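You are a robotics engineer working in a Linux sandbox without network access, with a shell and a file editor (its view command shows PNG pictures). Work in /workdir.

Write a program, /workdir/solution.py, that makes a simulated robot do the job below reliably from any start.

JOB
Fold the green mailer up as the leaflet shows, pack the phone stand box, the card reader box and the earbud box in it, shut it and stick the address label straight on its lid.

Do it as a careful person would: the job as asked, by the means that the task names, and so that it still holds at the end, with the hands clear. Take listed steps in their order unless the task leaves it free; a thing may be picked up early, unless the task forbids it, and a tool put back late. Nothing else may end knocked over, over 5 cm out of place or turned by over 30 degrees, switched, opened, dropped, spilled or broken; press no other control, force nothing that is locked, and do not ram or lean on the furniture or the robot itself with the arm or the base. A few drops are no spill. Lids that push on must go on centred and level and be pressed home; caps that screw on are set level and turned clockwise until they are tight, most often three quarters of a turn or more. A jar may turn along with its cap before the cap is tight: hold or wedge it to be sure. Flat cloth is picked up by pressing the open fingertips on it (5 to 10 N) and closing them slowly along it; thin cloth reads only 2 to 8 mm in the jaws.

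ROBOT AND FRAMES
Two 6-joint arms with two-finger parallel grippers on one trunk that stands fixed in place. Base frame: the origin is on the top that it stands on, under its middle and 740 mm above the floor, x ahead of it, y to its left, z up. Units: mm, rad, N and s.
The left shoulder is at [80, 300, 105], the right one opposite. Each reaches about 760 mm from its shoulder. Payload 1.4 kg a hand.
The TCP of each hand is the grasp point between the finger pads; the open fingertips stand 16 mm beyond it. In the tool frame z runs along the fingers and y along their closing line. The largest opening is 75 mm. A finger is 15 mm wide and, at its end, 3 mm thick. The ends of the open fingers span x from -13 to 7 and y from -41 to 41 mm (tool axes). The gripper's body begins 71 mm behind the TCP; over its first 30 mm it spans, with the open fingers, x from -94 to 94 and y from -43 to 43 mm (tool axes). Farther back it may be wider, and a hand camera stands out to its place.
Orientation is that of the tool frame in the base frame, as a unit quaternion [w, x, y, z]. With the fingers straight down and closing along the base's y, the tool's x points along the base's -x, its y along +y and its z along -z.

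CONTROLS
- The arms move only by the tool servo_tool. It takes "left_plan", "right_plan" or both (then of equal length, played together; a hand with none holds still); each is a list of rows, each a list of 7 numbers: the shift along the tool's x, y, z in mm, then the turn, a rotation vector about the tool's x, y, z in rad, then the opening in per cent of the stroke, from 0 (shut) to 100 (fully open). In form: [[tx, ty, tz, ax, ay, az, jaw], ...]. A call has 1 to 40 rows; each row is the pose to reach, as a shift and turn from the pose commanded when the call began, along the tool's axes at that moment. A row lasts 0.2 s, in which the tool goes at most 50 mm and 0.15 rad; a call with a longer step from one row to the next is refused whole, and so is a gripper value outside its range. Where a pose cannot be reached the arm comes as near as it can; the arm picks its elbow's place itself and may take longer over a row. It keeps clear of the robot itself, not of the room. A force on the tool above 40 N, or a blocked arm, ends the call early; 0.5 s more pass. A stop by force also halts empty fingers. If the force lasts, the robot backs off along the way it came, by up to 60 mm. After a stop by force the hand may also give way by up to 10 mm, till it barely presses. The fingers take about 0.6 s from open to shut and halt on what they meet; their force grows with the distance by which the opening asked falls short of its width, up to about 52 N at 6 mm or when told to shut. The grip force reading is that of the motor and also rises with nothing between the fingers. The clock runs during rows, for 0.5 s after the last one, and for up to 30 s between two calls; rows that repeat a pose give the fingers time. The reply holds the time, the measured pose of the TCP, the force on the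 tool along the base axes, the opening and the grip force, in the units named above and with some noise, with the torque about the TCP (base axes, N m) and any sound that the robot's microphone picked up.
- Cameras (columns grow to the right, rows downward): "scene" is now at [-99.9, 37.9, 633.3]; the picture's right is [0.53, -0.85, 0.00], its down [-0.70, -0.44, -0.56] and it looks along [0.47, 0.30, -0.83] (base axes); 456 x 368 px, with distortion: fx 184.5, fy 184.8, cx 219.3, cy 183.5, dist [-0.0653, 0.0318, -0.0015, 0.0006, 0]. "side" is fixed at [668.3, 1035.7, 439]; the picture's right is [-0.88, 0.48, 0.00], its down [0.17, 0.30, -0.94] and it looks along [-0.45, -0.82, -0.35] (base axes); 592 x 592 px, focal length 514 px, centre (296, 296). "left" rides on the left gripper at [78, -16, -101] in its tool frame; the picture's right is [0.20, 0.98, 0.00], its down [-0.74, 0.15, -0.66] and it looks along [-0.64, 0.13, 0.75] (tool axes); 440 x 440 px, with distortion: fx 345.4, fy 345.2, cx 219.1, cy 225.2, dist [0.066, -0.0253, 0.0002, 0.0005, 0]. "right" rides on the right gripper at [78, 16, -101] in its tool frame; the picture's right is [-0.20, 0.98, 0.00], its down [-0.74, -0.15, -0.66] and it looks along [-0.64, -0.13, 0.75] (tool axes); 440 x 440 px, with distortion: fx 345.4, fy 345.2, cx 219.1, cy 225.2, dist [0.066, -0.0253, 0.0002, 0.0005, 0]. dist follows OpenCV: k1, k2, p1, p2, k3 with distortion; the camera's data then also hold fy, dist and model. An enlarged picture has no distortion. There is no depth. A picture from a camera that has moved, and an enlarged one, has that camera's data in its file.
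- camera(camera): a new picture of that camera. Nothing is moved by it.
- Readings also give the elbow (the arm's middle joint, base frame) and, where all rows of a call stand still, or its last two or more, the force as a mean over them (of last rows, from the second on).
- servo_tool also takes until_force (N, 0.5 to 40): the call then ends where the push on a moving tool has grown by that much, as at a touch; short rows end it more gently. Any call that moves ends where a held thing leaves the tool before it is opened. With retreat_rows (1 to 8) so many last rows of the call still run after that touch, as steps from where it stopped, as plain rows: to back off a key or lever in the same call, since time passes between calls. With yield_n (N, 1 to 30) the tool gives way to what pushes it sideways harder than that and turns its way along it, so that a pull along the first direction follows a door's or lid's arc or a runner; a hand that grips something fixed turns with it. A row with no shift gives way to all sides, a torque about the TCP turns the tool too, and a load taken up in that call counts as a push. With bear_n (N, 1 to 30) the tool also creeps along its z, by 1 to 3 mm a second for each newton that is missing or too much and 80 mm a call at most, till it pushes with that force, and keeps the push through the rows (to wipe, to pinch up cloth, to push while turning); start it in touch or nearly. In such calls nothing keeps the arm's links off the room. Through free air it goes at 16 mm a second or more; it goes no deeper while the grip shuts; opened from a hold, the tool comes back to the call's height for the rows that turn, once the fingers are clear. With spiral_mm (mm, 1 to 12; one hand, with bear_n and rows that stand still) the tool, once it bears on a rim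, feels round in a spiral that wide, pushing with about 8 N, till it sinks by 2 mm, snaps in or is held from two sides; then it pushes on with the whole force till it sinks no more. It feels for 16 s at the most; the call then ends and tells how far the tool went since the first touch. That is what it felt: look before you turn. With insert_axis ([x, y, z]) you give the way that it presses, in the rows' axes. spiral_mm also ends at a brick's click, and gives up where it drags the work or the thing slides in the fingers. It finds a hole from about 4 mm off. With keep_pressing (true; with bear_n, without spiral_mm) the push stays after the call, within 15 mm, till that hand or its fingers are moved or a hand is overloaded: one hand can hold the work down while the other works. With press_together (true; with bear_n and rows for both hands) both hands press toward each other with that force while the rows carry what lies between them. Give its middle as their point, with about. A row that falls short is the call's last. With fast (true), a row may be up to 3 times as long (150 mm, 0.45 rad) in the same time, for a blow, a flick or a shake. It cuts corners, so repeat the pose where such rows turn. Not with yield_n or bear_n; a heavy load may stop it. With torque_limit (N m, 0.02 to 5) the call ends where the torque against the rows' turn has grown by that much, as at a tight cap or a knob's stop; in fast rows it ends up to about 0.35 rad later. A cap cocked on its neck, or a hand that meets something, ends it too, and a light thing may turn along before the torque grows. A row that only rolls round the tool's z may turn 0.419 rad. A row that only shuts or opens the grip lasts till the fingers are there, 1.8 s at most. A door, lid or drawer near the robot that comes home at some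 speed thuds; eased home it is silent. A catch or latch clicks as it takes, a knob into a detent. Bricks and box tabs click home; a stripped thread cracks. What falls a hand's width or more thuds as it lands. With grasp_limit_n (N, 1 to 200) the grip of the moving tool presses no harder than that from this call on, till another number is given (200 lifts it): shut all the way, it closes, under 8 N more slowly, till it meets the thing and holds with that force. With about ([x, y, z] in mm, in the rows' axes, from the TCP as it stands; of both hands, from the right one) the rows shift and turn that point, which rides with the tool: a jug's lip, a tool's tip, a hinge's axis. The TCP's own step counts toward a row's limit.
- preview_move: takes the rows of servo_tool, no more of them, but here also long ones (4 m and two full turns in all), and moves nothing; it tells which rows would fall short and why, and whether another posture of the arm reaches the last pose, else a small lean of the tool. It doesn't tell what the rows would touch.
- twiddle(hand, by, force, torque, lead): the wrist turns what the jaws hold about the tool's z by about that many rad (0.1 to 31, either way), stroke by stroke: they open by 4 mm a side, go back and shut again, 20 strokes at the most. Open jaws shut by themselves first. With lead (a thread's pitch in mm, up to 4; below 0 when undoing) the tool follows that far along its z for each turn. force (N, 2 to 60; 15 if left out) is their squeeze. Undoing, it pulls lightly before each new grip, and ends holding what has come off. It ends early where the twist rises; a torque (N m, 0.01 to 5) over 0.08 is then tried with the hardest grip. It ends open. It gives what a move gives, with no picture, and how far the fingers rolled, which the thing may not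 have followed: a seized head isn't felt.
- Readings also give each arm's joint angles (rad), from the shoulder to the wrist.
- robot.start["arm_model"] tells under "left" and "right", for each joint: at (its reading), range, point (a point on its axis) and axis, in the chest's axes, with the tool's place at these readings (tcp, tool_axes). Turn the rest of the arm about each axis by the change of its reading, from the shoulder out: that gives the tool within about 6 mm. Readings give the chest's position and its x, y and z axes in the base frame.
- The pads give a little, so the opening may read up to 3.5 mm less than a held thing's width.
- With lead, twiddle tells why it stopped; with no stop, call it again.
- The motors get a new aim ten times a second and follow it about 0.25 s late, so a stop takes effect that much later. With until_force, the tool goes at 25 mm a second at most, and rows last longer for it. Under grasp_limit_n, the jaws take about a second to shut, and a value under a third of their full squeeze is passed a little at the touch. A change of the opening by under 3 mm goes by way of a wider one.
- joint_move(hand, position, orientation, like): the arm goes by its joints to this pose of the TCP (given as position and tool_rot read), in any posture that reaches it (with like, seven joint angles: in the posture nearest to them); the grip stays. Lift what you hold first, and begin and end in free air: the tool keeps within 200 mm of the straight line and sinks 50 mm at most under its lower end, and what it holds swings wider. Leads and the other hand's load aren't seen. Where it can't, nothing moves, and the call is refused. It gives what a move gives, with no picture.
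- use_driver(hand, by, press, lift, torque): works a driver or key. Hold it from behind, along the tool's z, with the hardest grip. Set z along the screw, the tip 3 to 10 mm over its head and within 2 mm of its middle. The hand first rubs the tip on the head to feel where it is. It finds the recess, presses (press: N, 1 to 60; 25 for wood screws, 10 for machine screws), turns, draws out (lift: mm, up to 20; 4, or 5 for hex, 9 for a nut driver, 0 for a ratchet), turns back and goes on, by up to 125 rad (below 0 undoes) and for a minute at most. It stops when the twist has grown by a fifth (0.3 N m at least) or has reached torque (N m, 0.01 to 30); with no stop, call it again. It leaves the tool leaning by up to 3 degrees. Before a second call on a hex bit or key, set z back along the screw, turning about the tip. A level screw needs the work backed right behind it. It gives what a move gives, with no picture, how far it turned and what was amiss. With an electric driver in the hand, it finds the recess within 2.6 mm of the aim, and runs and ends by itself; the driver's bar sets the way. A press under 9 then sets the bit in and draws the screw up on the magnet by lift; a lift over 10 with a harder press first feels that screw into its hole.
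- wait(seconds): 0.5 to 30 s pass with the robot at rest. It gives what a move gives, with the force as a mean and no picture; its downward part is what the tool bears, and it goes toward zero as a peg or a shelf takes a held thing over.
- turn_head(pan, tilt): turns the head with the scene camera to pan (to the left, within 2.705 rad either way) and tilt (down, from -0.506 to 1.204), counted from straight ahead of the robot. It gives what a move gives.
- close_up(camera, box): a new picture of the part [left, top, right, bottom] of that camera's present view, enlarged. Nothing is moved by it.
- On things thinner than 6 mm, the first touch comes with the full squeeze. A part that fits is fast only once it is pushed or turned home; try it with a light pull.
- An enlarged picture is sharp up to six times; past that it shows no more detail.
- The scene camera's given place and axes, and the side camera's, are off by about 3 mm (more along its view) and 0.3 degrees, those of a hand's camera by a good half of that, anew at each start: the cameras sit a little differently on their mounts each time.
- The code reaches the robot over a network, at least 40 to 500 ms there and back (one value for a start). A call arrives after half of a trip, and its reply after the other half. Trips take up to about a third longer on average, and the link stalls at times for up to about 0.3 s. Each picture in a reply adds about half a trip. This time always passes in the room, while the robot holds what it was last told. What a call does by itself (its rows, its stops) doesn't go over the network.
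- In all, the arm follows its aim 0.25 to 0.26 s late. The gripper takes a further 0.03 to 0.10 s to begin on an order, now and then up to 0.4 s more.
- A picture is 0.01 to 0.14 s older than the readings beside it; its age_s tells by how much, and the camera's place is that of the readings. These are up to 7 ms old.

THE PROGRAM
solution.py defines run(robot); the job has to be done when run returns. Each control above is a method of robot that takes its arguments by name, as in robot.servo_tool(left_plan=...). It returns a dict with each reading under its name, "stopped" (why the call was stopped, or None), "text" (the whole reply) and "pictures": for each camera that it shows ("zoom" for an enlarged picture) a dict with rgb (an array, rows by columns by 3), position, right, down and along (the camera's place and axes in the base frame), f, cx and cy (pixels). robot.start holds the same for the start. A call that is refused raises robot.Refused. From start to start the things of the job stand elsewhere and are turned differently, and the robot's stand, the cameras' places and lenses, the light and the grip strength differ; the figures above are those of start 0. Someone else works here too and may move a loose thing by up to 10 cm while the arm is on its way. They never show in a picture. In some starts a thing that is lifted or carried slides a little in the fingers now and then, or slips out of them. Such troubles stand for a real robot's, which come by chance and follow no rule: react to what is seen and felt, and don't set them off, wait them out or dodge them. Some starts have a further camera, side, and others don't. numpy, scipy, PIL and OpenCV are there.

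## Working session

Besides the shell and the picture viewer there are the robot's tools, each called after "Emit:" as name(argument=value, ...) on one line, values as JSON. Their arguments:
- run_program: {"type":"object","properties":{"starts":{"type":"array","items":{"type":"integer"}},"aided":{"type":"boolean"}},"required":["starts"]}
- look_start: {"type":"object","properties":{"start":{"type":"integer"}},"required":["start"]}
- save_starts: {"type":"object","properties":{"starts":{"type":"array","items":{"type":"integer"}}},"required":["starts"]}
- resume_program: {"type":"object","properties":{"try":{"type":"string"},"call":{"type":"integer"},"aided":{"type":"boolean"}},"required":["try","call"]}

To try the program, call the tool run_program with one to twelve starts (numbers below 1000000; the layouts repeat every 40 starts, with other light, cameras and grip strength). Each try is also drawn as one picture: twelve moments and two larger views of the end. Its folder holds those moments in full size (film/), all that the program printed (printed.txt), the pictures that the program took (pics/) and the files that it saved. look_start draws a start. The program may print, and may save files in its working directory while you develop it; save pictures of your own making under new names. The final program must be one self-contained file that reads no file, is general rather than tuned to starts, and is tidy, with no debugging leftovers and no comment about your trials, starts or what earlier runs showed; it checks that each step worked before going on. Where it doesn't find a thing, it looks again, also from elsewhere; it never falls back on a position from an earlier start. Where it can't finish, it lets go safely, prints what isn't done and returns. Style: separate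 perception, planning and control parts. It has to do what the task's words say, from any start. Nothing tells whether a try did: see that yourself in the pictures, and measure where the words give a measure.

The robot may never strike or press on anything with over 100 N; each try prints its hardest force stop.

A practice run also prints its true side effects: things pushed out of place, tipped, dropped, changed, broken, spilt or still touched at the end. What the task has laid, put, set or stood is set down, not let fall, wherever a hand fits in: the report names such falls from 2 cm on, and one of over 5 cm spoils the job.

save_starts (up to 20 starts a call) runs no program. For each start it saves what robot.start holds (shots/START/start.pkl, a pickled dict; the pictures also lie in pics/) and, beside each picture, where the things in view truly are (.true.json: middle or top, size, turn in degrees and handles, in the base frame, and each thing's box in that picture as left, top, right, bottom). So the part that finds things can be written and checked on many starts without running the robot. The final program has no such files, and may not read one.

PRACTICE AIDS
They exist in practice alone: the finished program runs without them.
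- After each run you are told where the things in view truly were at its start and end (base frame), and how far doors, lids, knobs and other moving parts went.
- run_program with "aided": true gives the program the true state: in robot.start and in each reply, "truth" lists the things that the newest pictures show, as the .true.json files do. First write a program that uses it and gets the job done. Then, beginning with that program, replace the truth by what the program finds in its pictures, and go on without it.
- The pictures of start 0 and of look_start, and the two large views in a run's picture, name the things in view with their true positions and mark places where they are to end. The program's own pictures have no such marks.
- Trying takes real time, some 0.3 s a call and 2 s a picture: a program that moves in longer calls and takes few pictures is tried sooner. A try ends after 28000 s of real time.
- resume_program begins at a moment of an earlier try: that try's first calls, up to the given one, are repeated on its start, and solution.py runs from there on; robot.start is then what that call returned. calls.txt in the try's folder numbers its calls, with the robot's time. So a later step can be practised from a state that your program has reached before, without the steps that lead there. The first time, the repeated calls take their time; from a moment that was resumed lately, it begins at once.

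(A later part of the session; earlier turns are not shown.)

Emit:
resume_program(try="058_start25", call=501, aided=true)

```text
start 25: the program ran to its end; ended at 1171 s after 131 calls; force stops 1, the hardest at 45 N; side effects: order left roll is still touched; order left inner is still touched; picture: runs/072_start25/film.png
truly, at the start (base frame, mm): green mailer middle [312.0, 292.0, 2.0], turned 55.0 degrees; phone stand box middle [265.0, -29.0, 9.0], turned -42.0 degrees; green mailer inside top [309.0, 295.0, 3.0], turned 55.0 degrees; card reader box middle [85.0, 73.0, 9.0], turned 162.0 degrees; earbud box middle [311.0, -148.0, 10.0], turned -135.0 degrees; address label middle [118.0, 618.0, 75.0], turned 120.0 degrees; green mailer front wall middle [389.0, 239.0, 2.0], turned to 0.0 degrees (shut 90.0, open 0.0); green mailer right front ear middle [461.0, 344.0, 2.0], turned to -0.0 degrees (shut 90.0, open 0.0); green mailer right outer wall middle [390.0, 404.0, 2.0], turned to 0.0 degrees (shut 90.0, open 0.0); green mailer right wall top middle [411.0, 433.0, 2.0], turned to 0.0 degrees (shut 90.0, open 0.0); green mailer right inner wall middle [431.0, 462.0, 2.0], turned to 0.0 degrees (shut 90.0, open 0.0); green mailer back wall middle [235.0, 346.0, 2.0], turned to -0.0 degrees (shut 90.0, open 0.0); green mailer right back ear middle [309.0, 450.0, 2.0], turned to 0.0 degrees (shut 90.0, open 0.0); green mailer left front ear middle [316.0, 135.0, 2.0], turned to -0.0 degrees (shut 90.0, open 0.0); green mailer left outer wall middle [235.0, 181.0, 2.0], turned to 0.0 degrees (shut 90.0, open 0.0); green mailer left wall top middle [214.0, 151.0, 2.0], turned to 0.0 degrees (shut 90.0, open 0.0)
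truly, at the end (base frame, mm): green mailer middle [303.0, 71.0, 2.0], turned -118.0 degrees; phone stand box middle [273.0, 644.0, 9.0], turned 44.0 degrees; card reader box middle [277.0, -325.0, 9.0], turned 179.0 degrees; earbud box middle [369.0, 717.0, 10.0], turned -45.0 degrees; address label middle [118.0, 618.0, 75.0], turned 120.0 degrees; green mailer left wall top middle [352.0, 166.0, 69.0], turned to 41.4 degrees (shut 90.0, open 0.0); green mailer left inner wall middle [338.0, 139.0, 56.0], turned to 83.8 degrees (shut 90.0, open 0.0); green mailer left outer wall middle [352.0, 165.0, 34.0], turned to 85.3 degrees (shut 90.0, open 0.0); green mailer left front ear middle [317.0, 177.0, 35.0], turned to 88.9 degrees (shut 90.0, open 0.0); green mailer left back ear middle [385.0, 142.0, 37.0], turned to 88.5 degrees (shut 90.0, open 0.0); green mailer right front ear middle [213.0, -12.0, 34.0], turned to 56.1 degrees (shut 90.0, open 0.0); green mailer right back ear middle [290.0, -39.0, 37.0], turned to 82.4 degrees (shut 90.0, open 0.0); green mailer right outer wall middle [240.0, -49.0, 8.0], turned to 10.6 degrees (shut 90.0, open 0.0); green mailer right inner wall middle [218.0, -90.0, 46.0], turned to 61.4 degrees (shut 90.0, open 0.0); green mailer right wall top middle [223.0, -80.0, 14.0], turned to 2.1 degrees (shut 90.0, open 0.0); green mailer left lid wing middle [432.0, 135.0, 125.0], turned to -1.4 degrees (shut 90.0, open 0.0)
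truly, parts that move: green mailer front wall turns from 90 (shut) to 0 (open) degrees: 0 at the start, 0 to 89.6 on the way, 85.7 at the end; green mailer right front ear turns from 90 (shut) to 0 (open) degrees: -0 at the start, -0 to 56.9 on the way, 56.1 at the end; green mailer right outer wall turns from 90 (shut) to 0 (open) degrees: 0 at the start, 0 to 11.8 on the way, 10.6 at the end; green mailer right wall top turns from 90 (shut) to 0 (open) degrees: 0 at the start, 0 to 2.2 on the way, 2.1 at the end; green mailer right inner wall turns from 90 (shut) to 0 (open) degrees: 0 at the start, 0 to 62 on the way, 61.4 at the end; green mailer back wall turns from 90 (shut) to 0 (open) degrees: -0 at the start, -0 to 64 on the way, 64 at the end; green mailer right back ear turns from 90 (shut) to 0 (open) degrees: 0 at the start, 0 to 138.8 on the way, 82.4 at the end; green mailer left front ear turns from 90 (shut) to 0 (open) degrees: -0 at the start, -0 to 90.3 on the way, 88.9 at the end
```

```bash
cd /workdir; d=$(ls -d runs/* | tail -1); echo $d; grep -A60 'hold \[-[45]' $d/log.txt | sed 's/M\[.*t[0-9] //; s/be+=[0-9]* //; s/fe-=90 //' | cut -c1-160 | tail -n +19 | head -26
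```

```text
runs/072_start25
   [-28 -90  43] e [-4 -4  4] f3 l-2.5 w17.4 g1 [1 1 1] be-=90 outer-=90 top-=31 inner-=131 wing-=-2
   [-27 -89  41] e [-3 -3  3] f2 l-2.1 w17.6 g2 [0 1 3] be-=90 outer-=90 top-=31 inner-=131 wing-=-2
   [-27 -88  41] e [-3 -2  3] f1 l-1.2 w17.1 g1 [-1 -1  4] be-=90 outer-=90 top-=33 inner-=130 wing-=-2
  squeeze [-29 -93  40] e [-5  1  6] f0 l0.0 w14.7 g11 [ 1 -1  8] be-=90 outer-=90 top-=38 inner-=129 wing-=-2
  press [-29 -90  38] e [-5  2  4] f0 l0.0 w24.6 g4 [ 1 -1  4] be-=90 outer-=90 top-=38 inner-=129 wing-=-2
  press [-33 -92  28] e [-9  1 -7] f0 l0.0 w28.8 g7 [1 0 7] be-=90 outer-=90 top-=40 inner-=128
  press [-28 -91  24] e [ -4   2 -10] f22 l0.0 w28.3 g4 [-5  0  4] be-=90 outer-=90 top-=42 inner-=127
  press [-27 -92  21] e [ -3   0 -14] f30 l0.0 w28.7 g5 [-4 -1  8] be-=90 outer-=90 top-=46 inner-=126
  press [-25 -93  16] e [ -1   0 -18] f36 l0.0 w28.6 g5 [-4  0 16] be-=90 outer-=90 top-=49 inner-=124
  press [-23 -93  12] e [  1  -1 -23] f48 l0.0 w32.1 g3 [-5  1 18] be-=90 outer-=90 top-=48 inner-=122
  press [-21 -94  11] e [  3  -1 -24] f60 l0.0 w32.0 g3 [-12   2  19] be-=90 outer-=90 top-=48 inner-=122
  press [-17 -95   8] e [  7  -2 -26] f60 l0.0 w27.2 g6 [-7 -2 19] be-=90 outer-=90 top-=52 inner-=122
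  press [-18 -98   7] e [  6  -6 -27] f60 l0.0 w24.1 g5 [ 1  0 27] be-=90 outer-=90 top-=63 inner-=117
  press [-18 -98   7] e [  6  -5 -27] f60 l0.0 w23.4 g8 [ 2  0 28] be-=90 outer-=90 top-=64 inner-=116
  press [-17 -95   5] e [  7  -3 -29] f72 l0.0 w35.9 g4 [-7  2 31] be-=90 outer-=89 top-=63 inner-=106
  press [-17 -98   6] e [  7  -6 -29] f72 l0.0 w26.6 g11 [ 1 -1 35] be-=90 outer-=90 top-=69 inner-=108
  press [-25 -98  15] e [ -1  -6 -19] f100 l0.0 w30.8 g7 [ 7  1 18] be-=90 outer-=90 top-=70 inner-=104
stopped in row 4 (left hand): the force on the tool passed its limit at 45 N (the readings are from 
  open [-17 -92  25] e [  7   1 -10] f0 l0.0 w39.8 g0 [-1  0 -3] fe-=89 be-=90 outer-=89 top-=55 inner-=108
   see83 left True 28/36 err [2 2] -0.6 t0 1.4s inner-=90~8(84)
   see84 scene True 63/73 err [1 2] -0.3 t0 0.6s inner-=90~8(84)
  TRUE fe+=56 outer+=11 top+=2 inner+=61 fe-=89 be-=88 outer-=85 top-=41 inner-=84
DONE roll- call 632 t=1171 [304.  73.] 152 front=86 back=83 lid=-5 tuck=3 fe+=54 outer+=8 inner+=63 fe-=89 be-=90 outer-=88 top-=90 inner-=90
```

```bash
cd /workdir; cat dev/p0_geom.py; cat dev/e.py; ls runs | tail -5
```

```text
import copy
import heapq
import itertools
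import math
import re

import cv2
import numpy as np
from scipy.spatial.transform import Rotation

HANDS = ("left", "right")
EX, EY, EZ = np.eye(3)
IDENTITY = np.eye(4)


# ----------------------------------------------------------------------------
# Geometry
# ----------------------------------------------------------------------------

def unit(v):
    v = np.asarray(v, float)
    return v / np.linalg.norm(v, axis=-1, keepdims=True)


def dot(a, b):
    return (a * b).sum(-1)


def rot(vector):
    """Rotation matrix of a rotation vector."""
    x, y, z = map(float, vector)
    angle, K = math.sqrt(x * x + y * y + z * z) + 1e-12, np.array([[0, -z, y], [z, 0, -x], [-y, x, 0]])
    return IDENTITY[:3, :3] + math.sin(angle) / angle * K + 2 * (math.sin(angle / 2) / angle) ** 2 * (K @ K)


def rotvec(R):
    return Rotation.from_matrix(R).as_rotvec()


def pose(R=np.eye(3), p=(0, 0, 0)):
    T = IDENTITY.copy()
    T[:3, :3], T[:3, 3] = R, p
    return T


def inv(T):
    return pose(T[:3, :3].T, -T[:3, :3].T @ T[:3, 3])


def apply(T, points):
    return np.asarray(points, float) @ T[:3, :3].T + T[:3, 3]


def shift(v):
    return pose(p=v)


def turn_about(point, vector):
    """The motion that turns by a rotation vector about a point."""
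    R = rot(vector)
    return pose(R, np.asarray(point, float) - R @ np.asarray(point, float))


def flat_pose(x, y, yaw, z=0.0):
    return pose(rot(EZ * yaw), (x, y, z))


def yaw_of(T):
    return float(np.arctan2(T[1, 0], T[0, 0]))


def wrap(angle, period=2 * np.pi):
    return (angle + period / 2) % period - period / 2


def blend(A, B, t):
    return pose(A[:3, :3] @ rot(rotvec(A[:3, :3].T @ B[:3, :3]) * t), A[:3, 3] * (1 - t) + B[:3, 3] * t)


def gap(A, B):
    """Distance and angle between two poses."""
    return np.linalg.norm(A[:3, 3] - B[:3, 3]), np.linalg.norm(rotvec(A[:3, :3].T @ B[:3, :3]))


def axes(z, x=None, y=None):
    """Tool axes with the fingers along z and the tool's x or y as near as can be to the one given."""
    z = unit(z)
    if y is not None:
        x = unit(np.cross(y, z))
    y = unit(np.cross(z, x))
    return np.column_stack([np.cross(y, z), y, z])


def inside(polygon, xy):
    """Which of the points lie in the polygon."""
    a, b = polygon[:, None], np.roll(polygon, -1, 0)[:, None]
    x, y = xy[None, :, 0], xy[None, :, 1]
    spans = (a[..., 1] > y) != (b[..., 1] > y)
    rise = np.where(spans, b[..., 1] - a[..., 1], 1.0)
    return (spans & (x < a[..., 0] + (y - a[..., 1]) * (b[..., 0] - a[..., 0]) / rise)).sum(0) % 2 == 1


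# ----------------------------------------------------------------------------
# The mailer's die cut. Its frame: x towards the front wall, z up, origin under
# the floor's middle. Names end in + or - for the side of y they lie on.
# ----------------------------------------------------------------------------

CARD = 3.0
HALF_X, HALF_Y = 61.5, 103.0


class Panel:
    """A flat piece of the blank; the outline's closing edge is its crease."""

    def __init__(self, parent, pivot, axis, outline, creases=()):
        self.parent, self.axis = parent, np.array(axis, float)
        self.pivot = np.array([*pivot, CARD / 2])
        self.outline = np.array(outline, float)
        half, quarter = (turn_about(self.pivot, self.axis * angle) - IDENTITY for angle in (np.pi, np.pi / 2))
        self.sine, self.versine = quarter - half / 2, half / 2
        self.cuts = [(self.outline[i], self.outline[i + 1]) for i in range(len(outline) - 1) if i not in creases]


def die_cut():
    def both(half):
        return half + [(x, -y) for x, y in half[::-1]]

    def across(half):
        return half + [(-x, y) for x, y in half[::-1]]

    notch = [(126.5, 10), (122, 8.9), (118.5, 6), (116.5, 0), (118.5, -6), (122, -8.9), (126.5, -10)]
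    corner = [(-285.5 - 22 * np.sin(a), 66 + 22 * np.cos(a)) for a in np.linspace(0, np.pi / 2, 5)]
    panels = {
        "floor": Panel(None, (0, 0), EZ, both([(-HALF_X, HALF_Y), (HALF_X, HALF_Y)]), creases=(0, 1, 2)),
        "front": Panel("floor", (HALF_X, 0), -EY, [(HALF_X, 100), (126.5, 100)] + notch + [(126.5, -100), (HALF_X, -100)], (0, 9)),
        "back": Panel("floor", (-HALF_X, 0), EY, both([(-HALF_X, 100), (-128, 100)]), creases=(0, 1, 2)),
        "lid": Panel("back", (-128, 0), EY, both([(-128, 92.5), (-248.5, 92.5)]), creases=(0, 1, 2)),
        "tuck": Panel("lid", (-248.5, 0), EY, both([(-248.5, 88)] + corner)),
    }
    sides = {
        "front ear": ("front", 100, [(65.7, 100), (65.7, 155), (69, 158.5), (108, 158.5), (123, 133), (124, 100)], ()),
        "back ear": ("back", 100, [(-66, 100), (-66, 155), (-69.5, 158.5), (-110, 158.5), (-123.5, 134), (-125, 100)], ()),
        "outer": ("floor", HALF_Y, across([(63, HALF_Y), (63, 168)]), (1,)),
        "top": ("outer", 168, across([(60, 168), (60, 174.5)]), (0, 1, 2)),
        "inner": ("top", 174.5, across([(59.5, 174.5), (56.5, 240), (44, 240), (43, 243), (23, 243), (22, 240)]), (2, 3, 4, 6, 7, 8)),
        "wing": ("lid", 92.5, [(-131.5, 92.5), (-134, 104), (-143, 120), (-159, 136), (-181, 149), (-222.5, 149), (-241, 92.5)], ()),
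    }
    for side, tag in ((1, "+"), (-1, "-")):
        for name, (parent, crease, outline, creases) in sides.items():
            parent += tag if parent in sides else ""
            panels[name + tag] = Panel(parent, (0, side * crease), side * EX, [(x, side * y) for x, y in outline], creases)
    for x in (-32.5, 32.5):
        for y in (-97.5, 97.5):
            slot = np.array([(x - 13, y - 2.25), (x + 13, y - 2.25), (x + 13, y + 2.25), (x - 13, y + 2.25)])
            panels["floor"].cuts += [(slot[i], slot[i - 1]) for i in range(4)]
            SLOTS.append(slot)
    return panels


SLOTS = []
PANELS = die_cut()


def panel_poses(place, angles):
    """Each panel's pose, for the floor's pose and the creases' angles in degrees."""
    poses = {}
    for name, panel in PANELS.items():
        poses[name] = place if panel.parent is None else poses[panel.parent]
        if angles.get(name):
            angle = math.radians(angles[name])
            poses[name] = poses[name] @ (IDENTITY + math.sin(angle) * panel.sine + (1 - math.cos(angle)) * panel.versine)
    return poses
def main(robot):
    c=(PX if 'PX' in globals() else X).get(robot,1)
    c.do('survey',c.survey)
    c.do('pf',c.lift,'front',45,tries=4)
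    c.do('settle',c.settle_in)
    for t in '-+': c.do('pi'+t,c.lift,'inner'+t,20,tries=3)
    c.do('bend',c.stand_front)
    c.do('crease',c.lift_back)
    c.do('back',c.stand_back)
    for n in ('front ear-','back ear-','front ear+','back ear+'): c.do(n,c.turn_ear,n)
    c.do('curl-',c.curl,'-')
    if 'turn-' in c.done and 'roll-' not in c.done and 'PX' not in globals():
        c.arms.move({h:[Goal(shift(70*EZ)@c.arms[h].aim)] for h in HANDS},step=10)
        c.expect({'back':55,'outer+':11,'inner+':62,'front ear+':57,'back ear+':35,'front':85},3,flat_pose(287,60,np.radians(-30)),slip=2); c.look(); c.obs('roll')
        c.done.remove('curl+')
        for k in range(3):
            if c.angles['back ear+']<68: c.do('again%d'%k,c.turn_ear,'back ear+',tries=2,go_on=True)
    c.snapping=70
    c.do('roll-',c.lock_side,'-',tries=1)
    c.snapping=False
    if not c.robot.clicks: return
    c.robot.clicks=0
    if c.angles['front ear+']<70: c.do('againf',c.turn_ear,'front ear+',tries=2,go_on=True)
    c.do('curl+',c.curl,'+')
    c.snapping=70
    c.do('roll+',c.lock_side,'+',tries=1)
    c.snapping=False
    if not c.robot.clicks: return
    for t in '+-': c.do('wing'+t,c.turn_wing,'wing'+t,tries=2,go_on=True)
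    for n in ITEMS: c.do(n,c.pack,n,tries=2,go_on=True)
    c.do('tb',c.crease_lid,tries=1)
    c.do('present',c.present_feeder)
    c.snapping=110
    c.do('ti',c.shut_lid,tries=1)
    c.do('label',c.stick_label,tries=1)
068_start25
069_start25
070_start25
071_start25
072_start25
```

```bash
cd /workdir; cat dev/p6_work.py
```

```text
# ----------------------------------------------------------------------------
# Control, part 2: carrying out plans
# ----------------------------------------------------------------------------

SQUEEZE = 13
PALM = (7, 0, -71)


class Hands:
    """Takes the hands through free air and along the stations of a plan."""

    def __init__(self, arms, eyes):
        self.arms, self.eyes = arms, eyes
        self.room = Room({hand: arms[hand].kin for hand in HANDS}, np.eye(4), {})
        self.angles = {}
        self.rng = np.random.default_rng(0)
        self.holder = self.carrier = self.holding = None
        self.failures = 0  # of the step at hand

    def refresh(self):
        self.room.place, self.room.things, self.angles = self.eyes.place, self.eyes.solids(), self.eyes.angles

    def expect(self, *args, **more):
        self.eyes.expect(*args, **more)
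        self.refresh()

    def glance(self, hand):
        """Lines a hand up with the mailer by its own camera, and by the head's if that shows too little."""
        was = self.room.place
        if not self.eyes.track(self.eyes.hand_view(hand)) or self.eyes.belief.met.sum() < 45:
            self.eyes.track(self.eyes.head_view(apply(was, (-50, 0, 40)), 230))
        self.refresh()
        distance, turn = gap(was, self.room.place)
        if distance + 150 * turn > 25:
            raise Trouble("the mailer has moved")

    def balls(self, hand):
        arm = self.arms[hand]
        return coarse(arm_balls(arm.kin, arm.true_q, arm.opening))

    def check(self, why):
        if why:
            raise Trouble(why)

    def way(self, hand, start, goal, openings, solids, balls, load=None):
        """Rows that lead through free air from some true joint angles to others, or None."""
        kin = self.arms[hand].kin
        way = route(kin, start, goal, openings, solids, balls, self.rng, self.room.caution, load)
        return way and [(stop - kin.departure(stop - kin.errors[:6]), np.zeros(6), jaw if load is None else 0) for stop, jaw in way]

    def travel(self, *orders):
        """Takes the first of some orders for which the ways are free; each is a list of hand, true joint angles and opening."""
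        solids = self.room.solids(self.angles)
        for legs in orders:
            now, ways = {hand: (self.arms[hand].true_q, self.arms[hand].opening) for hand in HANDS}, []
            for hand, q, opening in legs:
                balls = coarse(arm_balls(self.arms[other(hand)].kin, *now[other(hand)]))
                ways.append({hand: self.way(hand, now[hand][0], q, (now[hand][1], opening), solids, [balls])})
                now[hand] = q, opening
                if not ways[-1][hand]:
                    break
            else:
                for way in ways:
                    self.check(self.arms.play(way, grasp_limit_n=200))
                return
        raise Trouble("there is no free way for the hands")

    def leg(self, hand, station):
        return hand, self.arms[hand].kin.solve(self.room.place @ station.pose)[0], station.opening

    def legs_aside(self, hand, balls):
        """The leg that takes a hand clear of some balls, if it is not."""
        arm = self.arms[hand]
        if ball_clearance(arm_balls(arm.kin, arm.true_q[None], arm.opening), balls)[0] > 25:
            return []
        q = np.column_stack([*grid(np.linspace(-1.6, 0.6, 12), (-0.2, 0.1, 0.4), (0.9, 1.3), (0.6, 1.1), [np.pi / 2], [0.0])])
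        centres = arm_balls(arm.kin, q, arm.opening)
        free = np.minimum(clearance(centres, self.room.solids(self.angles)) + 15, robot_clearance(arm.kin, centres, [*balls, self.balls(other(hand))]))
        return [(hand, q[np.argmin(np.abs(q - arm.true_q) @ [3, 1, 1, 1, 1, 1] - free)], arm.jaw)]

    def make_way(self, hand, balls):
        self.travel(self.legs_aside(hand, balls))

    def passage(self, leg):
        """The balls that an arm passes through on the straight way to a leg's end, with room to spare."""
        arm = self.arms[leg[0]]
        return coarse(arm_balls(arm.kin, np.linspace(arm.true_q, leg[1], 6), arm.opening)) + [0, 0, 0, 15]

    def prepare(self, plan, force=PRESS):
        """Brings the hands to the start of a plan, the holder pressing."""
        work, idle = self.leg(plan.hand, plan.stations[0]), other(plan.hand)
        if plan.holder:
            hold = self.leg(idle, plan.holder[-1])
            self.travel(self.legs_aside(plan.hand, [self.passage(hold)]) + [hold, work], self.legs_aside(idle, [self.passage(work)]) + [work, hold])
            self.glance(idle)
            self.hold(idle, plan.holder, force)
        else:
            moving = [card_balls(s.place, s.angles) for s in plan.stations if s.place is not None]
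            self.travel(self.legs_aside(idle, [self.passage(work), self.room.sweep(plan.hand, plan.stations), *moving]) + [work])

    def goal(self, station, force=NO_FORCE, opening=None):
        return Goal(self.room.place_at(station) @ station.pose, station.opening if opening is None else opening, force, station.spot)

    def hold(self, hand, stations, force=PRESS):
        """Presses the mailer down, or takes it by an ear."""
        if stations[-2].tag == "astride":
            self.take_hold(hand, stations[-2], stations[-3], "ear")
            self.carrier, force = None, 0.0
        else:
            self.press(hand, self.room.place @ stations[-2].pose, force)
        self.holder, self.holding = hand, force
        self.trace(hand, stations[0], 0, 0)

    def let_go(self):
        hand, self.holder = self.holder, None
        if hand and self.arms[hand].opening > 0.8:
            self.arms.move({hand: [Goal(), Goal(opening=30), Goal(self.arms[hand].aim @ shift(-45 * EZ))]}, step=15)
        elif hand:
            self.arms.move({hand: [Goal(force=-EZ * self.holding / 3), Goal(shift(14 * EZ) @ self.arms[hand].aim)]}, step=15)

    def take_hold(self, hand, astride, grip, what):
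        """Goes astride a panel and shuts the fingers on it."""
        self.follow(hand, [astride])
        self.carrier = hand
        self.step(hand, [self.goal(grip, opening=8), self.goal(grip, opening=0)], step=2, hold=3, grasp_limit_n=200)
        self.trace(hand, grip, 0, 0)
        if not 0.8 < self.arms[hand].opening < 8:
            raise Trouble(f"the {what} was not gripped")

    def come_free(self):
        """After trouble: lets go of the mailer where it is and draws the hands back along their fingers."""
        self.let_go()
        hand, self.carrier = self.carrier, None
        if hand:
            self.arms.move({hand: [Goal(opening=45)]}, hold=3, grasp_limit_n=200)
        for hand in HANDS:
            arm = self.arms[hand]
            if arm.tip[2] < 75:
                self.arms.move({hand: [Goal(shift(-60 * arm.aim[:3, 2]) @ arm.aim)]}, step=12)

    def step(self, hand, goals, **options):
        """Moves the working hand; the holding hand leans against its push."""
        paths = {hand: goals}
        if self.holder:
            paths[self.holder] = [Goal(force=-EZ * self.holding - 0.5 * goal.force * [1, 1, 0]) for goal in goals]
        self.check(self.arms.move(paths, **options))

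    def follow(self, hand, stations, most=18.0):
        """Goes along stations, pushing as hard as it takes where they say so. Returns that force and what it lacks, mm."""
        arm, effort, lag = self.arms[hand], 0.0, 0.0
        for station in stations:
            if station.push is None:
                effort = 0.0
                self.step(hand, [self.goal(station)], step=12 if station.touch and station.tag != "near" else 25)
                if station.tag == "near":
                    self.glance(hand)
                    self.step(hand, [self.goal(station)])
                    self.arms.settle([hand])
                self.trace(hand, station, effort, 0)
                continue
            push, effort = self.room.place[:3, :3] @ station.push, max(effort, 3.0 * bool(station.grip and station.push[2] > 0.2))
            for _ in range(4 if station is stations[-1] else 2):
                goal = self.goal(station, effort * push)
                self.step(hand, [goal], step=10)
                lag = (apply(goal.pose, station.spot) - apply(arm.pose, station.spot)) @ push
                self.trace(hand, station, effort, lag)
                if abs(lag) > 1:
                    effort = np.clip(effort + 0.9 * lag / max(push @ arm.softness(station.spot) @ push, 0.8), 0, most)
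                if abs(lag) < (1.5 if station is stations[-1] else 6):
                    break
        return effort, lag

    def trace(self, hand, station, effort, lag):
        pass

    def press(self, hand, T, force, spot=(1, 0, TIP)):
        """Sets the tool down at about a pose and presses there. Gives the pose at the height that it was found."""
        self.step(hand, [Goal(shift(4 * EZ) @ T), Goal(shift(-5 * EZ) @ T)], step=4, hold=1)
        height = (apply(self.arms[hand].pose, spot) - apply(T, spot))[2]
        self.trace(hand, Station(T[None], 0, {}, spot=spot, tag="feel"), force, height)
        T = shift(height * EZ) @ T
        self.step(hand, [Goal(T, force=-force * t * EZ, spot=spot) for t in (0.6, 1)])
        return T

    def transfer(self, plan, name):
        """Carries a box from where the hand's camera finds it. Gives the pose in which it was set down."""
        hand, arm = plan.hand, self.arms[plan.hand]
        above, take, lifted, over, near, put, off = plan.stations
        place = self.room.place
        self.prepare(plan)
        source, box = self.find_again(hand, name) @ place, self.room.things[name]
        held, solids = inv(source @ take.pose), self.room.solids(self.angles)
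        del solids[name]
        ends = arm.kin.solve(np.array([source @ lifted.pose, place @ over.pose]))[0]
        way = self.way(hand, *ends, [box.size[1]] * 2, solids, [self.balls(other(hand))], apply(held, box.corners))
        if not way:
            raise Trouble(f"there is no free way for the {name}")
        self.step(hand, [Goal(shift(22 * EZ) @ source @ take.pose)])
        self.arms.settle([hand], tolerance=2)
        self.step(hand, [Goal(source @ take.pose)], step=12)
        self.step(hand, [Goal(opening=0)], hold=2, grasp_limit_n=35)
        if abs(arm.opening - box.size[1]) > 5:
            self.step(hand, [Goal(opening=take.opening), Goal(source @ above.pose)], grasp_limit_n=200)
            raise Trouble(f"the {name} was missed")
        self.step(hand, [Goal(source @ lifted.pose)])
        if self.arms.play({hand: way}) and abs(arm.opening - box.size[1]) > 5:
            raise Trouble(f"the {name} slipped from the hand")
        self.arms.move({hand: [Goal(place @ over.pose), Goal(place @ near.pose)]}, step=20)
        self.arms.settle([hand])
        self.arms.move({hand: [Goal(place @ put.pose)]}, step=10)
        self.step(hand, [Goal(opening=put.opening)], hold=1, grasp_limit_n=200)
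        self.step(hand, [Goal(place @ off.pose)], step=15)
        return place @ put.pose @ held @ box.pose

    def find_again(self, hand, name):
        """Finds a box with a hand's camera. Gives how it lies moved from where it was thought to be."""
        was = flat_pose(*self.eyes.belief[name])
        found = self.eyes.find_box(self.eyes.hand_view(hand), name)
        self.refresh()
        now = flat_pose(*self.eyes.belief[name])
        if not found or np.dot(gap(was, now), (1, 60)) > 30:
            raise Trouble(f"the {name} is not where it was")
        return now @ inv(was)

    def drag(self, plan, name):
        """Draws a box along with the fingertips on its top."""
        hand, (_, down, *along, off) = plan.hand, plan.stations
        self.prepare(plan)
        start = shift(apply(self.find_again(hand, name), self.room.things[name].middle) - self.room.things[name].middle) @ self.room.place
        self.step(hand, [Goal(shift(12 * EZ) @ start @ down.pose)])
        self.arms.settle([hand], tolerance=2)
        start = self.press(hand, start @ down.pose, 7) @ inv(down.pose)
        pull = 3 * unit((start @ along[-1].pose - start @ down.pose)[:3, 3])
        self.step(hand, [Goal(start @ each.pose, force=pull - 7 * EZ) for each in along], step=12, hold=1)
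        self.trace(hand, along[-1], 0, 0)
        self.step(hand, [Goal(start @ along[-1].pose), Goal(start @ off.pose)], step=12)
        self.eyes.belief.put(name, [*off.things[name].pose[:2, 3], yaw_of(off.things[name].pose)], [12, 12, 0.3])

    def shove(self, plan):
        """Pushes the feeder along."""
        hand, (_, *pushes, off) = plan.hand, plan.stations
        self.prepare(plan)
        self.arms.settle([hand], tolerance=2)
        self.follow(hand, pushes, 28)
        self.step(hand, [self.goal(pushes[-1]), self.goal(off)], step=10)
        self.eyes.belief.put("label", [*off.things["label"].pose[:2, 3], yaw_of(off.things["label"].pose)], [10, 10, 0.15])

    def take_wall(self, plan):
        """Grips the front wall, which stands it upright."""
        hand, (above, astride, grip) = plan.hand, plan.stations[:3]
        self.prepare(Plan(0, hand, plan.stations))
        self.glance(hand)
        self.take_hold(hand, astride, grip, "front wall")

    def free_wall(self, plan, grip, off, above):
        self.step(plan.hand, [self.goal(grip, opening=8), self.goal(off)], step=2)
        self.step(plan.hand, [self.goal(above)])
        self.carrier = None

    def carry(self, hand, stations):
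        self.step(hand, [self.goal(s, opening=0) for s in stations], step=14, turn=0.06, holding=True)
        self.trace(hand, stations[-1], 0, 0)

    def slide(self, plan):
        """Moves the mailer by its front wall."""
        self.take_wall(plan)
        self.carry(plan.hand, plan.stations[3:-2])
        self.arms.settle([plan.hand], tolerance=2)
        self.free_wall(plan, *plan.stations[-3:])
        self.expect({"front": min(self.angles["front"] + 9, 90)}, 7, plan.stations[-1].place, slip=4)

    def bend_front(self, plan, seconds):
        """Folds the front wall far over in the fingers and holds it so, that it may stay upright."""
        self.take_wall(plan)
        over, hand = plan.stations[3:-2], plan.hand
        self.carry(hand, over[:-1])
        self.arms.settle([hand], tries=2)
        self.arms.wait(seconds)
        self.trace(hand, over[-2], 0, 0)
        self.carry(hand, over[-2::-1] + over[-1:])
        self.free_wall(plan, *plan.stations[-3:])
        self.expect({"front": 90, "front ear+": -18, "front ear-": -18}, 8, slip=4)

    def crease_back(self, plan, seconds):
        """Lifts the floor by the front wall while the other hand pins the back wall to the table."""
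        hand, place = plan.hand, self.room.place
        self.take_wall(plan)
        self.room.place, self.angles = place, plan.stations[2].angles
        self.travel([self.leg(other(hand), plan.holder[-1])])
        self.hold(other(hand), plan.holder)
        up, down = ([s for s in plan.stations if s.tag == tag] for tag in ("up", "down"))
        self.carry(hand, up)
        self.arms.wait(seconds)
        self.trace(hand, up[-1], 0, 0)
        self.carry(hand, down[:1])
        self.let_go()
        self.room.place, self.angles = down[0].place, down[0].angles
        self.make_way(other(hand), [self.room.sweep(hand, down), *[card_balls(s.place, s.angles) for s in down]])
        self.room.place = place
        self.carry(hand, down[1:])
        self.free_wall(plan, *plan.stations[-3:])
        self.expect({"back": down[0].angles["back"]}, 10, slip=6)

    def pinch(self, plan, name, wanted):
        """Pinches a flap up, again and again till it should rest at the angle wanted."""
        hand, arm = plan.hand, self.arms[plan.hand]
        self.prepare(plan)
        _, near, _, down, *lift = plan.stations
        self.follow(hand, [near])
        first, length = -1 if lift[-1].pose[2, 1] > 0 else 1, FLAPS[name][0]
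        axis, most = self.room.place[:3, :3] @ PANELS[name].axis, np.degrees(gap(down.pose, lift[-1].pose)[1])
        nudge = (0, 3, 5, -2)[self.failures % 4] * outward(name)
        T, corners = self.room.place @ shift(nudge) @ down.pose, tip_corners(down.opening, first)
        inner = corners[apply(T, corners)[:, 2] < apply(T, corners)[:, 2].min() + 1].mean(0)
        middle = inner * [1, 0, 1]
        seated = self.press(hand, turn_about(apply(T, inner), -axis * CARD / down.opening) @ T, PRESS, middle)
        seated = turn_about(apply(seated, middle), axis * (rotvec(arm.pose[:3, :3] @ seated[:3, :3].T) @ axis)) @ seated
        rest, held = self.angles.get(name, 0) + self.angles.get("top" + name[-1], 0), True
        pivot = by_crease = apply(seated, inner)

        def rolled(angle, width, opening=None, share=1.0, press=PRESS):
            """The hand rolled about the inner fingertip, which bears that share more of the push than the outer one."""
            spot = inner + first * (width - down.opening) / 2 * EY
            T = turn_about(pivot, axis * np.radians(angle)) @ seated
            return Goal(shift(pivot - apply(T, spot)) @ T, opening, -press * EZ, middle + (spot - middle) * share)

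        def holds(goals, squeeze, **options):
            why = self.arms.move({hand: goals}, turn=0.1, grasp_limit_n=squeeze, **options)
            if why: print("   ", why[:90])
            self.trace(hand, down, 0, np.degrees(rotvec(arm.pose[:3, :3] @ seated[:3, :3].T) @ axis))
            return not why and arm.opening > (42 if rest < 10 else 8)

        for _ in range(4):
            reach, flat, roll = length * np.cos(np.radians(rest)), rest < 10, 3
            held = holds([rolled(3 * t, reach + 3, 0, t) for t in [0, 0, 0, *np.linspace(0, 1, 28 if flat else 6)]], 7)
            if held and flat:
                held = holds([rolled(a, arm.opening, share=t) for a, t in ((1.5, 0.5), (0, 0), (-1, -0.3))], 7, hold=3)
                pivot = pivot * EZ + apply(arm.pose, inner + first * (arm.opening + 2 - down.opening) / 2 * EY) * [1, 1, 0]
                held = held and holds([rolled(a, arm.opening + 2, share=t) for a, t in ((-1, -0.3), (-1, -0.3), (0, 0.3), (1, 1))], SQUEEZE)
            if held:
                roll = most
                held = holds([rolled(a, arm.opening + 2) for a in np.linspace(4, most, 13)], SQUEEZE if flat else 11, hold=6)
            if held:
                rest = max(rest, rest_after(most - 10 + np.degrees(np.arccos(min((arm.opening + 5.5) / length, 1)))))
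            self.arms.move({hand: [rolled(roll, FULL, FULL, press=PRESS / 2), rolled(3, FULL, press=0)]}, step=6, turn=0.1, grasp_limit_n=200)
            if not held or rest >= wanted:
                break
            pivot = by_crease - 2 * self.room.place[:3, :3] @ outward(name)
            self.step(hand, [Goal(shift(5 * EZ) @ arm.aim), Goal(shift(5 * EZ) @ rolled(3, FULL).pose), rolled(0, FULL, share=0, press=0)])
        self.step(hand, [Goal(shift(-65 * arm.aim[:3, 2]) @ arm.aim)], step=12)
        self.expect({name: rest}, 8 if held else 30, slip=4)

    def fold(self, plan, seconds, name, rest):
        """Pushes a panel along a plan, holds it there for a while, and eases it back to where it rests."""
        self.prepare(plan)
        effort, lag = self.follow(plan.hand, plan.stations[1:])
        if seconds:
            self.arms.wait(seconds)
        self.trace(plan.hand, plan.stations[-1], effort, lag)
        pushes = [s for s in plan.stations if s.push is not None][::-1]
        last = next((s for s in pushes if s.angles[name] < rest - 5), pushes[-1])
        back = pushes[1:pushes.index(last) + 1]
        R = self.room.place[:3, :3]
        goals = [self.goal(s, R @ s.push * effort * 0.7 * max(0, s.angles[name] - rest) / (pushes[0].angles[name] - rest)) for s in back]
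        self.step(plan.hand, goals + [Goal(shift(-8 * R @ last.push) @ self.room.place @ last.pose)], step=14)
        self.let_go()
        self.expect({name: rest}, 10, slip=4)

    def bend_tuck(self, plan):
        """Creases the tuck flap in the fingers."""
        hand, (above, astride, grip, *bending, loose, off) = plan.hand, plan.stations
        self.prepare(plan, 15)
        self.glance(hand)
        self.take_hold(hand, astride, grip, "tuck flap")
        self.carry(hand, bending[:4])
        self.carry(hand, bending[4:])
        self.step(hand, [self.goal(loose)], hold=1)
        self.step(hand, [self.goal(off)])
        self.carrier = None
        self.let_go()
        self.expect({name: off.angles.get(name, 0) for name in ("lid", "tuck")}, 8, slip=4)

    def tuck_in(self, plan, seconds):
        """Shuts the lid with the tuck flap inside the front wall, and holds it shut for a while."""
        hand, (near, *led, shut, off) = plan.hand, plan.stations
        self.prepare(plan)
        self.follow(hand, [near])
        for station in led:
            force = -EZ * np.interp(station.angles["lid"], (0, 12, 42, 71), (2, 5, 4, 1))
            self.step(hand, [self.goal(station, force)], step=8, turn=0.08)
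            self.trace(hand, station, 0, 0)
        self.step(hand, [self.goal(shut), self.goal(shut, -4 * EZ)], step=6, hold=2)
        self.arms.wait(seconds)
        self.trace(hand, shut, 0, 0)
        self.step(hand, [self.goal(shut), self.goal(off)], step=8)
        self.expect(SHUT, 5, slip=6)

    def take_label(self, plan):
        """Peels the label off the feeder. Tells whether it came."""
        hand, arm, source = plan.hand, self.arms[plan.hand], self.room.place @ label_source(self.room)
        self.prepare(Plan(0, hand, plan.stations))
        self.eyes.fit(self.eyes.hand_view(hand), "label")
        self.refresh()
        for station in plan.stations[:5]:
            station.pose = label_source(self.room) @ inv(source) @ self.room.place @ station.pose
        above, under, take, peeling, peeled = plan.stations[:5]
        self.step(hand, [self.goal(above)])
        self.arms.settle([hand])
        self.step(hand, [self.goal(under)], step=10)
        self.arms.settle([hand])
        self.step(hand, [self.goal(take, opening=16), self.goal(take)], step=3, hold=3, grasp_limit_n=200)
        self.trace(hand, take, 0, 0)
        self.step(hand, [self.goal(peeling)], step=3, hold=2)
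        self.trace(hand, peeling, 0, 0)
        if apply(arm.aim, (0, 0, TIP))[2] - arm.tip[2] > 10:
            self.step(hand, [self.goal(take), self.goal(under), self.goal(above)], step=5)
            return False
        self.step(hand, [self.goal(peeled)], step=8)
        self.trace(hand, peeled, 0, 0)
        return True

    def lay_label(self, plan):
        """Lays the label on the lid, and draws the finger from under it while the other hand holds it down."""
        hand, arm, (over, *laying, loose, drawn, off) = plan.hand, self.arms[plan.hand], plan.stations[5:]
        leg = self.leg(hand, over)
        load = apply(inv(plan.stations[2].pose) @ label_source(self.room), [(x, y, z) for x, y in rectangle(110, 102) for z in (0, -50)])
        self.make_way(other(hand), [self.room.sweep(hand, [over, *laying]), self.passage(leg) + [0, 0, 0, 50]])
        way = self.way(hand, arm.true_q, leg[1], (0, 0), self.room.solids(self.angles), [self.balls(other(hand))], load)
        if not way:
            raise Trouble("there is no free way for the label")
        self.check(self.arms.play({hand: way}))
        self.step(hand, [self.goal(laying[0])])
        self.arms.settle([hand])
        self.trace(hand, over, 0, 0)
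        for station in laying[1:]:
            self.step(hand, [self.goal(station)], step=5)
            self.trace(hand, station, 0, 0)
        self.travel([self.leg(other(hand), plan.holder[-1])])
        self.hold(other(hand), plan.holder, 10)
        for station in (loose, drawn, off):
            self.step(hand, [self.goal(station)], step=5)
            self.trace(hand, station, 0, 0)
        self.let_go()

    def roll(self, plan, tag):
        """Rolls an inner wall over, holds it lightly against the outer one, and presses it down with the palm till its tabs click."""
        hand, arm, (*rolling, squeeze, press, loose, off) = plan.hand, self.arms[plan.hand], plan.stations
        self.prepare(plan)
        self.follow(hand, rolling[:3], 5)
        if not self.holding:
            down = plan.holder[0]
            self.holding = down.press
            self.check(self.arms.move({self.holder: [self.goal(down, -share * down.press * EZ, 0) for share in (0.5, 1)]}, step=5, turn=0.06, hold=2))
            self.trace(self.holder, down, 0, 0)
        clicks = self.arms.clicks
        self.follow(hand, rolling[3:], 12)
        self.step(hand, [self.goal(squeeze), Goal(opening=0)], step=4, hold=3, grasp_limit_n=14)
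        self.trace(hand, squeeze, 0, 0)
        self.step(hand, [self.goal(press, opening=24)], step=4, turn=0.06, hold=1, grasp_limit_n=14)
        self.trace(hand, press, 0, 0)
        T = shift(-16 * EZ) @ self.goal(press).pose
        self.step(hand, [Goal(T, 28)], step=3, hold=2)
        self.trace(hand, press, 0, 0)
        for force, jaw in ((22, 28), (30, 28), (36, 28), (48, 32), (60, 32), (60, 28), (60, 24), (60, 0), (72, 36), (72, 0), (100, 30)):
            if self.arms.clicks > clicks:
                break
            if force < 40:
                T = shift(EZ * (apply(arm.pose, PALM) - apply(T, PALM))) @ T
            why = self.arms.move({hand: [Goal(T, jaw, force=-force * EZ, spot=PALM)]}, hold=3 if force < 40 else 10, grasp_limit_n=12)
            self.trace(hand, press, force, 0)
            if why:
                print(why[:100])
        self.step(hand, [Goal(T), self.goal(loose)], hold=1, grasp_limit_n=200)
        self.trace(hand, loose, 0, 0)
        self.step(hand, [self.goal(off)])
        self.let_go()
        self.expect(side_at(self.angles, tag, 90, 180), 8, slip=4)
```

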